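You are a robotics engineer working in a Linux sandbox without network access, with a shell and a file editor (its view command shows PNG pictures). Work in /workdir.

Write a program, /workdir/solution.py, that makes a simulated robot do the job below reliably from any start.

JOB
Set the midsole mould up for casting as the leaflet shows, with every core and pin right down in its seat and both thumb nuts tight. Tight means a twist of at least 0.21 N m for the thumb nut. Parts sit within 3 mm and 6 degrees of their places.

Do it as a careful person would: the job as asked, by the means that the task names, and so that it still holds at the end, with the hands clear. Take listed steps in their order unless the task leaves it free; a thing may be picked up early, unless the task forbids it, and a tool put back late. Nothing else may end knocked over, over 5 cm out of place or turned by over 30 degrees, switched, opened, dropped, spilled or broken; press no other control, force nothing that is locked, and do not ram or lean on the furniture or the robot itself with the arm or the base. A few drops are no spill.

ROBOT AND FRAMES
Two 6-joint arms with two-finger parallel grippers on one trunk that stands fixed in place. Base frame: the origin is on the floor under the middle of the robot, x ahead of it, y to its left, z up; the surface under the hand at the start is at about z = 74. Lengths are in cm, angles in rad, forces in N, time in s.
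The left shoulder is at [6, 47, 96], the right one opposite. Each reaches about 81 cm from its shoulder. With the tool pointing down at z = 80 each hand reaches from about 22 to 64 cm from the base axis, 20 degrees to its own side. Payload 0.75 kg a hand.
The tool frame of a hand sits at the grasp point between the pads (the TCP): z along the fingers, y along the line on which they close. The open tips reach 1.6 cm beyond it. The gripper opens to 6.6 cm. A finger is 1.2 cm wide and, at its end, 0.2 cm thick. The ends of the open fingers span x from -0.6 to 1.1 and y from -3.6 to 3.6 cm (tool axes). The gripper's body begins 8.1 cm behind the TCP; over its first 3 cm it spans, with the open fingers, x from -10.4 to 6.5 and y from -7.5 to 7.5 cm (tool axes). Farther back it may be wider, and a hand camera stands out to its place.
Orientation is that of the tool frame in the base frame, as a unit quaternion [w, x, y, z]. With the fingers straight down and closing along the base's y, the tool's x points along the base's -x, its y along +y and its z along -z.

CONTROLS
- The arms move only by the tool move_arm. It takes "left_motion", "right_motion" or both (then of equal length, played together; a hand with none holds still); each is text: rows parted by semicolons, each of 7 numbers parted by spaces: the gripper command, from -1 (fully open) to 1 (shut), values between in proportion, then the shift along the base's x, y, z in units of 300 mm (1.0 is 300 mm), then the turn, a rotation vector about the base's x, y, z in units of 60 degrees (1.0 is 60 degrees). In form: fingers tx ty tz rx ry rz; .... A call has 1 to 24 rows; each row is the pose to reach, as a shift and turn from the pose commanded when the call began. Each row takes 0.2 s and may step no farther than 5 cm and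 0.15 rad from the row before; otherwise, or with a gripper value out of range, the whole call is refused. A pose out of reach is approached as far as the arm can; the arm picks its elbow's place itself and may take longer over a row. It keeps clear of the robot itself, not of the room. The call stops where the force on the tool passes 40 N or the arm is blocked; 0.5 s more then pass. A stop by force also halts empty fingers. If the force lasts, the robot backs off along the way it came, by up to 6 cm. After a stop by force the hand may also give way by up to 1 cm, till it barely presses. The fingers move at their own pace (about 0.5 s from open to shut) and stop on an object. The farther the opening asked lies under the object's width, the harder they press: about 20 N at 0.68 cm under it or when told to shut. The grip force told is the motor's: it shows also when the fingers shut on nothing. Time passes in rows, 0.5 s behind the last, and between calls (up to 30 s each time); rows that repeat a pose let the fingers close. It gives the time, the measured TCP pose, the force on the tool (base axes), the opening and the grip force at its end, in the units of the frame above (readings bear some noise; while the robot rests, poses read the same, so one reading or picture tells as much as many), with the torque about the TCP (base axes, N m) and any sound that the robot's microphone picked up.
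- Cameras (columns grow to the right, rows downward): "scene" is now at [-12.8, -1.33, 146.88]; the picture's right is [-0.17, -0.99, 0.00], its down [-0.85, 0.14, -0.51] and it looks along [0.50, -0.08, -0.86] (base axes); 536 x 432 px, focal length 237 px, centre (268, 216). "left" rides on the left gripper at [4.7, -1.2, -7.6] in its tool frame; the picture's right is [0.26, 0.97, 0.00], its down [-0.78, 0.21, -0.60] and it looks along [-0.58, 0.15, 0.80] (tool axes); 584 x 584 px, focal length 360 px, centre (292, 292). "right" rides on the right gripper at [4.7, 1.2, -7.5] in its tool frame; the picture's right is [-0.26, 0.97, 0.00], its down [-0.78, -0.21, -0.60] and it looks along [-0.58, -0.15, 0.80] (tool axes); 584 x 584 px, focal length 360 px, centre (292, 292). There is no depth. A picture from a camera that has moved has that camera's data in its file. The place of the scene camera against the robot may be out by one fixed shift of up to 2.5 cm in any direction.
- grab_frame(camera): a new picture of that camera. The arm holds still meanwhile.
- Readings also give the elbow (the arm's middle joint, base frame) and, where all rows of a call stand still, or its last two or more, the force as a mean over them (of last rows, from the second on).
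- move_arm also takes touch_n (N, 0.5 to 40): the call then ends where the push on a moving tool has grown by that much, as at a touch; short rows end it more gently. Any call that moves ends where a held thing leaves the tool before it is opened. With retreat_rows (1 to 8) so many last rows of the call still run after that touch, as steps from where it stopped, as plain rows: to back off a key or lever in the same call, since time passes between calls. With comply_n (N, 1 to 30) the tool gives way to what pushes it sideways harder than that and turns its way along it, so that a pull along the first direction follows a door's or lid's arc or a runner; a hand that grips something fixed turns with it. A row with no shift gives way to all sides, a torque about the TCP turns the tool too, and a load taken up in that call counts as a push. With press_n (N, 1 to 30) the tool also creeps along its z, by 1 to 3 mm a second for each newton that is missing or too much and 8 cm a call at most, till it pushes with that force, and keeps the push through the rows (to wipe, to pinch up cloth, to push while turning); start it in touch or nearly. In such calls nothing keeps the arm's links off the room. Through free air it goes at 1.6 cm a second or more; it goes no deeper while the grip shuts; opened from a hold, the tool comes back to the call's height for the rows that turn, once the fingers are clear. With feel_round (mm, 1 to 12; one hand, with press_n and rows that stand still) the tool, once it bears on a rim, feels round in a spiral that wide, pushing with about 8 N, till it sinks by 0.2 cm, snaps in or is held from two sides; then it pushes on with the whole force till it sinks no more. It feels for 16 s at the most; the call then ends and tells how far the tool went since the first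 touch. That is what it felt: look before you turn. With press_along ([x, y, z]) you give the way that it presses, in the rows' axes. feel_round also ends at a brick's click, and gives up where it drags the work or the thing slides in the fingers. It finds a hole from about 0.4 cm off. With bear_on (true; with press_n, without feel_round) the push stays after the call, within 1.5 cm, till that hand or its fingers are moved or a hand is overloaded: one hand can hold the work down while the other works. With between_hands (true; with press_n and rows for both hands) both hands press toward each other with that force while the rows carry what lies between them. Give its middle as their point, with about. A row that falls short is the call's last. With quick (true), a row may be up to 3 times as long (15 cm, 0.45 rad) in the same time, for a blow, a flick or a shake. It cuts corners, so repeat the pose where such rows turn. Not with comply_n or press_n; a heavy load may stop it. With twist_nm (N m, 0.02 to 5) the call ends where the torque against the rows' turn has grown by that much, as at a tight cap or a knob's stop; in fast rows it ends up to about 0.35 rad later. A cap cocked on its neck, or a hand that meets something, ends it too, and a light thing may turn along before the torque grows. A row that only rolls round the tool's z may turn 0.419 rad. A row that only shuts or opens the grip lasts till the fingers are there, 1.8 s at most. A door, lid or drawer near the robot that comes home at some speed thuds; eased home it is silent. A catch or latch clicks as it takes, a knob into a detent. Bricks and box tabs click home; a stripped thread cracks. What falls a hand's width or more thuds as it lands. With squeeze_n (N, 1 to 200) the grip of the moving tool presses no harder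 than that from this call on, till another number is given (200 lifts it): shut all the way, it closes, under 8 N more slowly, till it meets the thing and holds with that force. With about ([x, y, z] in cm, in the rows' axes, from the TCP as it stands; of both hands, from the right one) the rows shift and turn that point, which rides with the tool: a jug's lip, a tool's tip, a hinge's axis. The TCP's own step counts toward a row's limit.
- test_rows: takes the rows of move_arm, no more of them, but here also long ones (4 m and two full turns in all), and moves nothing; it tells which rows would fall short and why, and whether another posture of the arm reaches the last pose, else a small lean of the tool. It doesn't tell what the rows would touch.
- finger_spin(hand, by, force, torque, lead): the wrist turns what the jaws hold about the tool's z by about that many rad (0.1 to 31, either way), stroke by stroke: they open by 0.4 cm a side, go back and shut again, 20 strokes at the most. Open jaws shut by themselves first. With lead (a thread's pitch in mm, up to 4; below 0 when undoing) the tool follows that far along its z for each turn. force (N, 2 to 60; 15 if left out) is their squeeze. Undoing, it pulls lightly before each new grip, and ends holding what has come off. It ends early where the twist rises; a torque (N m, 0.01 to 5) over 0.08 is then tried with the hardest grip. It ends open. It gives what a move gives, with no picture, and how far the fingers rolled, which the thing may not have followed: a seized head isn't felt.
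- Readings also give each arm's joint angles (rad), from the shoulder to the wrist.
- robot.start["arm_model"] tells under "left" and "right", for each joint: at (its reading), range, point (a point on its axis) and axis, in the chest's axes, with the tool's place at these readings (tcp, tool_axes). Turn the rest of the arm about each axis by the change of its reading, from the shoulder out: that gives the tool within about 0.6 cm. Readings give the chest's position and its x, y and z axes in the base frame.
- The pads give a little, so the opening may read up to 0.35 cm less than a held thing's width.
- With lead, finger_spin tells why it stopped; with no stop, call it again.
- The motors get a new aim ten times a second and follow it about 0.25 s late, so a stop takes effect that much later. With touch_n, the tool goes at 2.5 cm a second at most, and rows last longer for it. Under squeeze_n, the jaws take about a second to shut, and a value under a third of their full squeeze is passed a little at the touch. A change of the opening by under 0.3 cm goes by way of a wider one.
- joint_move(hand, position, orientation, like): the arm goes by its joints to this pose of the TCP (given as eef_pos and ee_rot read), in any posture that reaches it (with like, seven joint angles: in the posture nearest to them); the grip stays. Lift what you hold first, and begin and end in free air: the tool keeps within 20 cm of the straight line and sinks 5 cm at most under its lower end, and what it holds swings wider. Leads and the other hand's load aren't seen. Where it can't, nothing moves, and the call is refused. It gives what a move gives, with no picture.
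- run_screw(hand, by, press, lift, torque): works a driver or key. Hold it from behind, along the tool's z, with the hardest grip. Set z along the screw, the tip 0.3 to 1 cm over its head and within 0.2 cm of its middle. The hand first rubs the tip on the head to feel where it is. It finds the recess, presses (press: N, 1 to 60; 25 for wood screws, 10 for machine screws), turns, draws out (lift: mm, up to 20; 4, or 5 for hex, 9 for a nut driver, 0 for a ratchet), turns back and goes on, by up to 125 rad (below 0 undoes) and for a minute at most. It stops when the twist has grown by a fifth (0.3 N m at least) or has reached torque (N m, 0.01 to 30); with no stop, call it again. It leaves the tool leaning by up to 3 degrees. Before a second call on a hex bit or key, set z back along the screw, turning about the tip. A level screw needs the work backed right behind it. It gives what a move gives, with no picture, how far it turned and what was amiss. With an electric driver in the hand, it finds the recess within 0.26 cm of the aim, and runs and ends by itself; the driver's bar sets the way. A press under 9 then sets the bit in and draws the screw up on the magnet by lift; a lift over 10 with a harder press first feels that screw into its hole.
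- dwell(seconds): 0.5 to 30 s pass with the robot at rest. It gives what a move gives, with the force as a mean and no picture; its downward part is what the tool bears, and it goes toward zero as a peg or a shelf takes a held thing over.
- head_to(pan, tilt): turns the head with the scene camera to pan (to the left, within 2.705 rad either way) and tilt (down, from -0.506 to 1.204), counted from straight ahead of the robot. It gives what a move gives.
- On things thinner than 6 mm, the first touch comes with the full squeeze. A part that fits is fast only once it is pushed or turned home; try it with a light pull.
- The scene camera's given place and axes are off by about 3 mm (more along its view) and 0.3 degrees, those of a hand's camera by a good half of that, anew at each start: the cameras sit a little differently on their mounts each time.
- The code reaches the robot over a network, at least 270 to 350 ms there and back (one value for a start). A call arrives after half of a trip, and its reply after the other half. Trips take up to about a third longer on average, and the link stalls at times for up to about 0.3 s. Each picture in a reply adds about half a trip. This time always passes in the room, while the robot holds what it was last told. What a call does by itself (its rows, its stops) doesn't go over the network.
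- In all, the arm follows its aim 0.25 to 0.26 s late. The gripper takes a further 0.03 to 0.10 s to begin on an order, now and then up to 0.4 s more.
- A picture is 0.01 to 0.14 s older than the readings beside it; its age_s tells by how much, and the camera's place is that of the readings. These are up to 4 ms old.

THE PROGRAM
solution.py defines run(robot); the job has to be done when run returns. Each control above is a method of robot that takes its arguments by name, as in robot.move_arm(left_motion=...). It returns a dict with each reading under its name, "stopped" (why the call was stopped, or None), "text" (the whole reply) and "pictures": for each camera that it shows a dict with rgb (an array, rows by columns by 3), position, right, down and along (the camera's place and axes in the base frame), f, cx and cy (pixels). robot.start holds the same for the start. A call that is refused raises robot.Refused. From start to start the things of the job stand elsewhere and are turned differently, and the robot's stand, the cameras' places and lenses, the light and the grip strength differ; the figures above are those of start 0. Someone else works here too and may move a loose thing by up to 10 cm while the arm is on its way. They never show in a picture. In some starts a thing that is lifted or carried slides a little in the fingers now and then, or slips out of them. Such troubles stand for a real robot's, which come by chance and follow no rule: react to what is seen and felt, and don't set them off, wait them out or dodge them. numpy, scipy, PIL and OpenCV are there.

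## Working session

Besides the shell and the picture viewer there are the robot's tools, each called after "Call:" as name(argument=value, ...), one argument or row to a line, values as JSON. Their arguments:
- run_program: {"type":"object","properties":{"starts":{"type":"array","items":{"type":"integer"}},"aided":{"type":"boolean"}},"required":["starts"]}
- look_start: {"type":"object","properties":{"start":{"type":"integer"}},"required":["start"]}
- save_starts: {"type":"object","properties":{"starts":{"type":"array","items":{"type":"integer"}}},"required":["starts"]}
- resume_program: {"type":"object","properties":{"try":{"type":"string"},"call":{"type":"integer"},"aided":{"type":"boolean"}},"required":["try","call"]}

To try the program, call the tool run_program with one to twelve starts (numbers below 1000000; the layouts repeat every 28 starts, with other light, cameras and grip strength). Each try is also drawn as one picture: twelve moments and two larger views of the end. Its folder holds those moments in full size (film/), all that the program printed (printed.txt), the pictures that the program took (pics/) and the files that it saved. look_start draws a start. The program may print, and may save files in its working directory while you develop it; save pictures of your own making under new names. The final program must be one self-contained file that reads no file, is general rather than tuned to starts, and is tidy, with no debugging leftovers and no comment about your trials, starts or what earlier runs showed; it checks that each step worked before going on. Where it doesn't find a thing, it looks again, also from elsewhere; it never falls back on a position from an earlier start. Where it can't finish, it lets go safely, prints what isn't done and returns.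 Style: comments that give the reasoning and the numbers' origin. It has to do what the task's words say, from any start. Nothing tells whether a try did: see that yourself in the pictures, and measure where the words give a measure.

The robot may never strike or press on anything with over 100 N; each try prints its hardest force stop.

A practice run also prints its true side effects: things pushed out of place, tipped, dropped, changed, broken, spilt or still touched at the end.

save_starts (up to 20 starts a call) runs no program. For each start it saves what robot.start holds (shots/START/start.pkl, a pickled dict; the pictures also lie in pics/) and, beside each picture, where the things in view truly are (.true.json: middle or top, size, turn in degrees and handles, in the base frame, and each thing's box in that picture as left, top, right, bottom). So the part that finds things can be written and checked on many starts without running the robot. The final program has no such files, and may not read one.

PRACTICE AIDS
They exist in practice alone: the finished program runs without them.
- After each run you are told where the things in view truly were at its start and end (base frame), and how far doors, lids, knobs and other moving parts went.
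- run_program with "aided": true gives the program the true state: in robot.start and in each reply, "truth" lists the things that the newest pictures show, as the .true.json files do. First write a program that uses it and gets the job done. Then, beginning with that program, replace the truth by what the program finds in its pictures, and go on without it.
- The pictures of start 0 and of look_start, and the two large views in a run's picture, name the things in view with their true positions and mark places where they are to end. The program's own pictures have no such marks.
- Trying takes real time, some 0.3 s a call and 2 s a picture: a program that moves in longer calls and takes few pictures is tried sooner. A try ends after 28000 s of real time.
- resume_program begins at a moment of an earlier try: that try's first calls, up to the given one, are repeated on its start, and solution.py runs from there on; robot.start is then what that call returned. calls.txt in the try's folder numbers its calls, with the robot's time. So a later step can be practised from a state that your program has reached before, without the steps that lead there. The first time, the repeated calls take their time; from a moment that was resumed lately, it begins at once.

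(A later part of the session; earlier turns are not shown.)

```bash
cd /workdir; cat src/30_vision*; cat src/20_shapes*; cat dev/j1.py
```

```text
# ---------------------------------------------------------------- fitting shapes to pictures

class Fit:
    """A shape's pose as found in a picture: its covariance (a twist in its own frame), how many edge points were
    matched, and which share that is of those in sight."""

    def __init__(self, T, cov=None, count=0.0, share=0.0, info=None):
        self.T, self.cov, self.count, self.share, self.info = T, cov, count, share, info


class View:
    """One picture, with the pose of its camera (x to the right, y down, z ahead)."""

    CELL = 3                # px; coarseness of the map of what stands in the way
    NARROW = ((4, 1.0), (2.5, 0.9), (2.5, 0.9))          # rounds of (search reach, blur), px
    WIDE = ((14, 2.5), (8, 1.8), (5, 1.2)) + NARROW[1:]

    def __init__(self, picture):
        self.rgb = picture["rgb"].astype(np.float32)
        self.f = picture["f"]
        self.centre = np.array([picture["cx"], picture["cy"]]) - 0.5
        self.size = np.array(self.rgb.shape[1::-1])
        axes = np.array([picture["right"], picture["down"], picture["along"]]).T
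        self.camera = pose(picture["position"], Rotation.from_matrix(axes).as_matrix())
        self.blurs, self.hues = {}, None
        u, v = np.meshgrid(*(np.arange(1, n + 1, self.CELL) for n in self.size))
        self.cells = self.rays(np.dstack([u, v]))
        self.hand = np.full(u.shape, 1e3, np.float32)
        self.depth = self.hand

    def rays(self, pixels):
        flat = (pixels - self.centre) / self.f
        return np.concatenate([flat, np.ones(flat.shape[:-1] + (1,))], -1)

    def pixels(self, points):
        """Where points given in the camera's frame show."""
        return points[..., :2] / np.maximum(points[..., 2:], 0.5) * self.f + self.centre

    def project(self, points):
        return self.pixels(apply(inv(self.camera), points))

    def on_level(self, pixels, height):
        rays = self.rays(np.asarray(pixels, float)) @ self.camera[:3, :3].T
        return self.camera[:3, 3] + rays * (height - self.camera[2, 3]) / np.minimum(rays[..., 2:], -1e-3)

    def inside(self, pixels, border=4):
        return ((pixels > border) & (pixels < self.size - 1 - border)).all(-1)

    def depth_of(self, solids):
        """The depth at which the solids begin, cell by cell and widened by one cell."""
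        depth = np.full(self.hand.shape, 1e3, np.float32)
        for solid in solids:
            solid = solid.at(inv(self.camera))
            window = np.s_[:, :]
            if solid.points[:, 2].max() < 0.5:
                continue
            if solid.points[:, 2].min() > 0.5:
                cells = self.pixels(solid.points) / self.CELL
                low, high = np.maximum(cells.min(0), 0).astype(int), np.maximum(cells.max(0) + 2, 0).astype(int)
                window = np.s_[low[1]:high[1], low[0]:high[0]]
            if depth[window].size:
                depth[window] = np.minimum(depth[window], solid.hit(np.zeros(3), self.cells[window]))
        return cv2.erode(depth, np.ones((3, 3)))

    def blocked_by(self, solids):
        """Names what may stand in front of the shapes looked for next, besides the hand."""
        self.depth = np.minimum(self.hand, self.depth_of(solids))

    def in_sight(self, pixels, depth):
        cell = np.clip(pixels / self.CELL, 0, np.array(self.depth.shape[::-1]) - 1).astype(int)
        return self.depth[cell[..., 1], cell[..., 0]] > depth - 0.1

    def blurred(self, sigma):
        if sigma not in self.blurs:
            self.blurs[sigma] = cv2.GaussianBlur(self.rgb, (0, 0), sigma)
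        return self.blurs[sigma]

    def colours(self, pixels, sigma):
        return cv2.remap(self.blurred(sigma), pixels.astype(np.float32), None, cv2.INTER_LINEAR,
                         borderMode=cv2.BORDER_REPLICATE)

    def lay(self, M, table):
        """Pixels, unit normals (toward the stronger side) and depths of the edges of a shape at M in the camera."""
        points = apply(M, table[:, :3])
        pixels = self.pixels(points)
        along, toward = (self.pixels(points + 0.01 * table[:, k:k + 3] @ M[:3, :3].T) - pixels for k in (3, 6))
        normals = unit(np.c_[-along[:, 1], along[:, 0]])
        return pixels, normals * np.sign((toward * normals).sum(1))[:, None], points[:, 2]

    def seek(self, table, pixels, normals, depth, reach, sigma):
        """Searches across each edge for a step of its colour. Gives the step's distance and a weight."""
        pitch = max(0.5, sigma / 2)
        count = int(reach / pitch) + 2
        offsets = np.arange(-count, count + 1) * pitch
        track = pixels[:, None] + offsets[:, None] * normals[:, None]
        beside = 1.5 * max(sigma, 1) * np.c_[-normals[:, 1], normals[:, 0]][:, None]
        rgb = sum(self.colours(track + k * beside, sigma) for k in (-1, 0, 1)) / 3
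        level = np.einsum("nkc,nc->nk", rgb, table[:, 9:12])
        rise = (level[:, 2:] - level[:, :-2]) * (sigma + 0.6) / (2 * pitch)
        rise = np.where(table[:, 13:] > 0, np.abs(rise), rise)
        # A step counts against the brightness around it, so that dim pictures do as well as bright ones.
        contrast = rise / (rgb[:, 1:-1].mean(-1) + 25)
        peak = np.zeros(rise.shape, bool)
        peak[:, 1:-1] = (rise[:, 1:-1] >= rise[:, :-2]) & (rise[:, 1:-1] > rise[:, 2:])
        contrast = np.maximum(contrast, 0) * (peak & self.in_sight(track[:, 1:-1], depth[:, None]))
        offsets = offsets[1:-1]
        liking = contrast / (contrast + 0.06) * np.exp(-0.5 * (offsets / (0.8 * reach)) ** 2)
        rows, best = np.arange(len(table)), np.clip(liking.argmax(1), 1, len(offsets) - 2)
        before, top, after = (rise[rows, best + k] for k in (-1, 0, 1))
        fraction = np.clip(0.5 * (before - after) / np.minimum(before - 2 * top + after, -1e-6), -0.5, 0.5)
        # Grain alone makes contrasts of about 0.008.
        return offsets[best] + pitch * fraction, np.clip((contrast[rows, best] - 0.008) / 0.05, 0, 1)

    def fit(self, shape, expected, cov, start=None, rounds=WIDE):
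        """Moves a shape until its edges lie on the picture's. shape(eye) gives its edges as seen from a place in
        its own frame; expected and cov say what is known of its pose beforehand."""
        T, prior = expected if start is None else start, np.linalg.inv(cov)
        for reach, sigma in rounds:
            M = inv(self.camera) @ T
            table = shape(inv(M)[:3, 3])
            pixels, normals, depth = self.lay(M, table)
            seen = (depth > 2) & self.inside(pixels) & self.in_sight(pixels, depth)
            if seen.sum() < 10:
                return Fit(T, cov)
            table, pixels, normals, depth = table[seen], pixels[seen], normals[seen], depth[seen]
            offset, strength = self.seek(table, pixels, normals, depth, reach, sigma)
            found, strength = pixels + offset[:, None] * normals, strength * table[:, 12]
            scale = max(0.7, reach / 4)
            for _ in range(5):
                M = inv(self.camera) @ T
                points = apply(M, table[:, :3])
                miss = ((found - self.pixels(points)) * normals).sum(1)
                slope = np.c_[normals, -(normals * points[:, :2]).sum(1) / points[:, 2]] * self.f / points[:, 2:]
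                slope = slope @ M[:3, :3]
                jacobian = np.c_[slope, np.cross(table[:, :3], slope)]
                # Neighbouring points err alike, so each counts as if it were twice as noisy as the scale.
                weight = strength / (1 + (miss / scale) ** 2) ** 2 / (2 * scale) ** 2
                info = jacobian.T @ (jacobian * weight[:, None])
                pull = jacobian.T @ (weight * miss) - prior @ untwist(inv(expected) @ T)
                T = T @ twist(np.linalg.solve(info + prior, pull))
        count = (strength * (np.abs(miss) < 1.3)).sum()
        return Fit(T, np.linalg.inv(info + prior), count, count / table[:, 12].sum(), info)

    def match(self, table, poses, sigma):
        """How well the edges lie on steps of their colour, for each of many poses."""
        M = inv(self.camera) @ poses
        points = np.einsum("kij,nj->kni", M[:, :3, :3], table[:, :3]) + M[:, None, :3, 3]
        pixels = self.pixels(points)
        along, toward = (self.pixels(points + 0.01 * np.einsum("kij,nj->kni", M[:, :3, :3], table[:, k:k + 3]))
                         - pixels for k in (3, 6))
        normals = unit(np.dstack([-along[..., 1], along[..., 0]]))
        normals *= np.sign((toward * normals).sum(-1))[..., None] * sigma
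        strong, weak = self.colours(pixels + normals, sigma), self.colours(pixels - normals, sigma)
        rise = ((strong - weak) * table[:, 9:12]).sum(-1) / ((strong + weak).mean(-1) / 2 + 25)
        rise = np.where(table[:, 13] > 0, np.abs(rise), rise)
        seen = self.inside(pixels) & self.in_sight(pixels, points[..., 2])
        return (rise / (np.abs(rise) + 0.15) * seen) @ table[:, 12] / table[:, 12].sum()

    def best_of(self, shape, poses, sigma, count, unlike):
        """The few poses that match best and differ from each other by at least so many cm."""
        poses = np.array(poses)
        table = shape(apply(inv(poses[len(poses) // 2]), self.camera[:3, 3]))
        table = table[::max(1, len(table) // 160)]
        score = np.concatenate([self.match(table, poses[k:k + 1000], sigma) for k in range(0, len(poses), 1000)])
        corners = np.einsum("kij,nj->kni", poses[:, :3, :3], table[::8, :3]) + poses[:, None, :3, 3]
        chosen = []
        for _ in range(count):
            best = score.argmax()
            chosen.append(poses[best])
            score = np.where(np.linalg.norm(corners - corners[best], axis=-1).max(1) < unlike, -1, score)
        return chosen

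    def best_fit(self, shape, expected, cov, starts, rounds=WIDE):
        return max((self.fit(shape, expected, cov, start, rounds) for start in starts), key=lambda fit: fit.count)

    def find(self, shape, expected, cov, swing):
        """As fit, for a shape that may show up to swing (rad) away from where it is expected."""
        steps = np.arange(-swing, swing + 1e-6, 0.014)
        turns = [(a, b, c) for a in steps for b in steps for c in np.arange(-0.08, 0.09, 0.04)]
        poses = np.tile(np.eye(4), (len(turns), 1, 1))
        poses[:, :3, :3] = Rotation.from_rotvec(turns).as_matrix()
        poses = self.camera @ poses @ inv(self.camera) @ expected
        return self.best_fit(shape, expected, cov, [expected] + self.best_of(shape, poses, 3.5, 6, 1.0))

    # ---- colours

    def hue(self, name):
        """The pixels whose hue is nearest to the one named. Those that are nearly black have none."""
        if self.hues is None:
            light = np.log(self.blurred(0.9) + 6)
            ratios = light[..., None, ::2] - light[..., None, 1:2]
            self.hues = np.square(ratios - np.float32(list(HUES.values()))).sum(-1).argmin(-1)
            self.hues[light.max(-1) < np.log(32)] = -1
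        return self.hues == list(HUES).index(name)

    def patches(self, mask, least=4):
        """The middle and the area (px) of each connected piece of a mask."""
        _, _, stats, middles = cv2.connectedComponentsWithStats(mask.astype(np.uint8))
        return [(middle, area) for middle, area in zip(middles[1:], stats[1:, cv2.CC_STAT_AREA]) if area >= least]

    def cover(self, solids):
        """The pixels that the solids take up."""
        mask = np.zeros(self.rgb.shape[:2], np.uint8)
        for solid in solids:
            points = apply(inv(self.camera), solid.points)
            if points[:, 2].min() > 0.5:
                cv2.fillConvexPoly(mask, cv2.convexHull((8 * self.pixels(points)).astype(np.int32)), 1, shift=3)
        return mask > 0

    # ---- the whole bench, from above

    GRID = np.dstack(np.meshgrid(np.arange(10, 95, 0.4), np.arange(-75, 75, 0.4)))

    def from_above(self, image, height):
        pixels = self.project(np.dstack([self.GRID, np.full(self.GRID.shape[:2], height)]))
        return cv2.remap(image, pixels.astype(np.float32), None, cv2.INTER_LINEAR, borderMode=cv2.BORDER_REPLICATE)

    def search(self, shape, level, height, count=12):
        """Likely poses of a shape whose frame lies at this height, from its edges at the given level in that frame.
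        They are laid over the view from above in all places and at all turns."""
        table = shape(np.array([0, 0, 1e3]))
        table = table[np.abs(table[:, 2] - level) < 0.01]
        light = np.log(self.from_above(self.blurred(0.8) @ np.float32(GREY), height + level) + 20)
        slopes = np.dstack(np.gradient(cv2.GaussianBlur(light, (0, 0), 1.0))[::-1])
        slopes /= np.linalg.norm(slopes, axis=-1, keepdims=True) + 0.04
        yaws, scores = np.arange(0, 2 * np.pi, np.pi / 45), []
        for yaw in yaws:
            turned, kernel = edges_at(upright((0, 0, 0), yaw), table), np.zeros((121, 121, 2), np.float32)
            x, y = (turned[:, :2] / 0.4 + 60.5).astype(int).T
            np.add.at(kernel, (y, x), unit(turned[:, 6:8]))
            scores.append(sum(cv2.filter2D(slopes[..., k], -1, kernel[..., k]) for k in (0, 1)))
        scores, poses = np.array(scores), []
        best, turn = scores.max(0), scores.argmax(0)
        for _ in range(count):
            cell = np.unravel_index(best.argmax(), best.shape)
            poses.append(upright((*self.GRID[cell], height), yaws[turn[cell]]))
            best[np.linalg.norm(self.GRID - self.GRID[cell], axis=-1) < 3] = -np.inf
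        return poses


# ---------------------------------------------------------------- the things of the job
# Sizes were measured on the things themselves, in pictures from several sides.

BENCH = 74.0                # height of the bench top

# The mould's frame lies in the middle of its top face, with x toward the toe. So does the plate's, once it is on.
MOULD_HEIGHT = 3.8
FLOOR = -0.8                # of the cavity
PLATE_THICKNESS = 0.8
GUIDE_HOLES = [(-7.8, 3.9), (8.2, -3.9), (-7.8, -3.9)]
PIN_HOLES = [(-5.0, 1.79), (0.6, 2.16), (4.7, 2.53), (-5.0, -1.94), (0.6, -2.41), (4.7, -2.33)]
STUDS = [(-11.6, 0.0), (11.6, 0.0)]
HEEL_SEAT, BALL_SEAT, ARCH_SEAT, SPRUE_HOLE = (-5.2, 0.0), (2.9, 0.0), (-1.4, -0.2), (6.6, 0.3)
CAVITY = CubicSpline(np.arange(22), [
    (-7.99, -0.01), (-7.51, 1.47), (-6.44, 2.3), (-5.21, 2.3), (-3.01, 2.05), (-1.01, 2.1), (0.46, 2.5), (2.3, 2.95),
    (4.49, 2.95), (6.31, 2.7), (7.68, 1.95), (7.98, 0.3), (7.56, -1.23), (6.54, -2.4), (4.99, -2.9), (3.0, -3.13),
    (1.0, -3.04), (-1.5, -2.73), (-4.0, -2.56), (-5.81, -2.47), (-7.35, -1.72), (-7.99, -0.01)], bc_type="periodic")
CAVITY_OUTLINE = CAVITY(np.arange(0, 21, 0.25)).astype(np.float32)

MOULD_BLOCK = box((-13.5, 13.5), (-5.5, 5.5), (-3.0, 0.0))
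MOULD_BASE = box((-15.5, 15.5), (-6.5, 6.5), (-MOULD_HEIGHT, -3.0))
# The block again, as a floor and four walls, for what it hides.
MOULD_PIECES = ([box((-13.5, 13.5), (-5.5, 5.5), (-3.0, FLOOR))] +
                [box(x, (-5.5, 5.5), (FLOOR, 0.0)) for x in ((-13.5, -7.9), (7.9, 13.5))] +
                [Solid([(x, y, z) for x, inner in ((-8, heel), (8, toe)) for y in (inner, outer) for z in (FLOOR, 0.0)])
                 for heel, toe, outer in ((2.0, 3.0, 5.5), (-2.3, -3.3, -5.5))])
STUD_SOLIDS = [lathe([(0.42, 0.0), (0.42, 2.0)], sides=10).at(pose((x, y, 0))) for x, y in STUDS]
PLATE_SLAB = box((-13.2, 13.2), (-5.2, 5.2), (0.0, PLATE_THICKNESS))
PLATE_HANDLE = box((-2.5, -1.1), (-2.4, 2.4), (PLATE_THICKNESS, 3.2))


def cavity_rim():
    """The rim on the side of -y; the other side looks much like the floor behind it."""
    marks = np.arange(10.5, 22.0, 0.25)
    along = unit(CAVITY(marks, 1))
    zero = np.zeros(len(marks))
    return edges(np.c_[CAVITY(marks), zero], np.c_[along, zero], np.c_[-along[:, 1], along[:, 0], zero], weight=0.3)


MOULD_TOP = np.vstack([frame((-13.5, 13.5), (-5.5, 5.5), 0, 0.45, -1), cavity_rim()] +
                      [ring(x, y, 0, 0.62, count=24) for x, y in GUIDE_HOLES])
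MOULD_FLOOR = np.vstack([ring(x, y, FLOOR, 0.285, count=12) for x, y in PIN_HOLES] +
                        [ring(*HEEL_SEAT, FLOOR, 1.34, 1.14, 28), ring(*BALL_SEAT, FLOOR, 1.545, 1.44, 28),
                         frame((-2.75, -0.05), (-0.95, 0.55), FLOOR, 0.35)])
MOULD_FOOT = frame((-13.5, 13.5), (-5.5, 5.5), -3.0, 0.9, -1, weight=0.4)
PLATE_TOP = edges_at(pose(UP * PLATE_THICKNESS), np.vstack(
    [frame((-13.2, 13.2), (-5.2, 5.2), 0, 0.45, -1), ring(*SPRUE_HOLE, 0, 0.53),
     ring(*HEEL_SEAT, 0, 1.44, 1.24, 28), ring(*BALL_SEAT, 0, 1.635, 1.535, 28)] +
    [ring(x, y, 0, 0.635, count=24) for x, y in GUIDE_HOLES] + [ring(x, y, 0, 0.31, count=12) for x, y in PIN_HOLES] +
    [ring(x, y, 0, 0.47) for x, y in STUDS]))
HANDLE_FOOT = frame((-2.4, -1.2), (-2.4, 2.4), PLATE_THICKNESS, 0.5, weight=0.5)
HANDLE_TOP = frame((-2.4, -1.2), (-2.4, 2.4), 3.2, 0.5, weight=0.5)

# The leaflet is an A3 board that leans back on a prop. Its frame lies in the middle of its lower edge, with y behind.
LEAFLET_WEDGE = Solid([(x, y, z) for x in (-21, 21) for y, z in ((0, 0), (13.5, 27.5), (19.3, 0))])
LEAFLET_EDGES = np.vstack([line((-21, 0, 0), (21, 0, 0), UP, 40),
                           line((-21, 13.5, 27.5), (21, 13.5, 27.5), -UP, 20, weight=0.5)] +
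                          [line((x, 0, 0), (x, 13.5, 27.5), (-x, 0, 0), 20) for x in (-21, 21)])


def mould_edges(eye):
    floor = MOULD_FLOOR[:, :3]
    passing = floor + (eye - floor) * (FLOOR / (FLOOR - eye[2]))
    clear = [cv2.pointPolygonTest(CAVITY_OUTLINE, (float(x), float(y)), True) > 0.12 for x, y, _ in passing]
    return unhidden(np.vstack([MOULD_TOP, MOULD_FLOOR[clear], facing(MOULD_FOOT, eye, -2.0)]), eye, STUD_SOLIDS)


# ---------------------------------------------------------------- the gripper, in its tool frame

def finger_edges(width):
    """The edges of the two black fingers that show against the bench from the hand's camera."""
    tables = []
    for side in (-1, 1):
        def corner(x, out, z):
            return x, side * (width / 2 + out), z
        tables += [line(corner(-0.157, 0.02, 1.6), corner(-1.8, 0.473, -3.0), (0, -side, 0), 30),
                   line(corner(0.809, 0.315, 1.6), corner(1.449, 1.604, -1.5), (0, side, 0), 20),
                   line(corner(-0.06, 0.02, 1.6), corner(0.71, 0.02, 1.6), (0, 0, 1), 8)]
    return np.vstack(tables)


# Sections of a finger: z, least x, most x, and how far its inner and outer face lie beyond the opening.
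FINGER = np.array([(1.6, -0.16, 0.81, 0.0, 0.32), (0.0, -0.75, 1.2, 0.1, 1.0), (-3.0, -1.8, 1.9, 0.3, 2.1),
                   (-5.7, -2.9, 3.2, 0.0, 2.4), (-8.1, -2.2, 2.2, 0.0, 2.4)])
TIP = np.array([0.33, 0.0, 1.6])            # midway between the fingers' ends


def finger_corners(sections, width, side):
    return [(x, side * (width / 2 + out), z) for z, low, high, inner, outer in sections
            for x in (low, (low + high) / 2, high) for out in (inner, outer)]


def finger_solids(width):
    return [Solid(finger_corners(piece, width, side)) for side in (-1, 1) for piece in (FINGER[:3], FINGER[2:])]


def finger_dots(width):
    sections = np.vstack([np.linspace(a, b, 5)[:-1] for a, b in zip(FINGER, FINGER[1:])])
    return np.array(finger_corners(sections, width, -1) + finger_corners(sections, width, 1))


def body_solids(camera_side):
    """The rail, the camera, the motor's housing and the wrist."""
    return [box((-2.5, 2.5), (-7.5, 7.5), (-10.2, -8.0)),
            box((2.5, 6.7), (1.2 * camera_side - 2.6, 1.2 * camera_side + 2.6), (-10.5, -7.0)),
            box((-10.5, -2.5), (-3.2, 3.2), (-14.0, -9.6)),
            box((-3.5, 3.5), (-3.8, 3.8), (-23.0, -10.0))]
exec(open('/workdir/dev/lib.py').read())
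def track(run,side):
    L=load(run); st=L[0]['out']; ch=Chain(st,side)
    def rq(o):
        q=np.array(o[side+'_joint angles'])[Chain.USED]*ch.signs; T,pl,ax=ch.walk(q); S=np.cross(ax,T[:3,3]-pl).T
        return q+S.T@np.linalg.solve(S@S.T+100*np.eye(3),o[side+'_eef_pos']-T[:3,3])
    C=ch.forward(rq(st)); rows=[]; seg=0
    for n,e in enumerate(L[1:],1):
        if e['name']!='move_arm' or side+'_motion' not in e['kw']: continue
        o=e['out']; r=np.array(e['kw'][side+'_motion'].split(';')[-1].split(),float); q=rq(o)
        C=pose(C[:3,3]+30*r[1:4],rotm(r[4:]*np.pi/3)@C[:3,:3])
        if o['stopped']: C=ch.forward(q); seg+=1; continue
        qc=ch.inverse(C); T,pl,ax=ch.walk(q); F=np.array(o[side+'_ft_force']); M=np.array(o[side+'_ft_torque'])
        tau=np.cross(ax,T[:3,3]-pl)@F/100+ax@M
        rows.append(np.r_[n,seg,q,qc-q,tau,o[side+'_width']])
    return np.array(rows)
if __name__=='__main__':
    ims=[]
    for run,side in (('021_start0','right'),('021_start20','right'),('021_start20','left')):
        R=track(run,side); R=R[R[:,1]==0]
        for j in range(6):
            k=np.polyfit(R[:,14+j],R[:,8+j],1); ims.append(scatter(R[:,8+j]*1000,R[:,14+j],'j%d 1/k=%.1f b=%.1f rms %.1f'%(j,k[0]*1000,k[1]*1000,np.std(R[:,8+j]-np.polyval(k,R[:,14+j]))*1000)))
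    sheet(ims,6)
```

```bash
cd /workdir; sed -i 's/R=R\[R\[:,1\]==0\]/R=R[(R[:,1]==0)\&np.isfinite(R).all(1)]; print(run,side,len(R))/' dev/j1.py; python3 dev/j1.py && echo OK
```

```text
021_start0 right 119
021_start20 right 151
021_start20 left 118
OK
```

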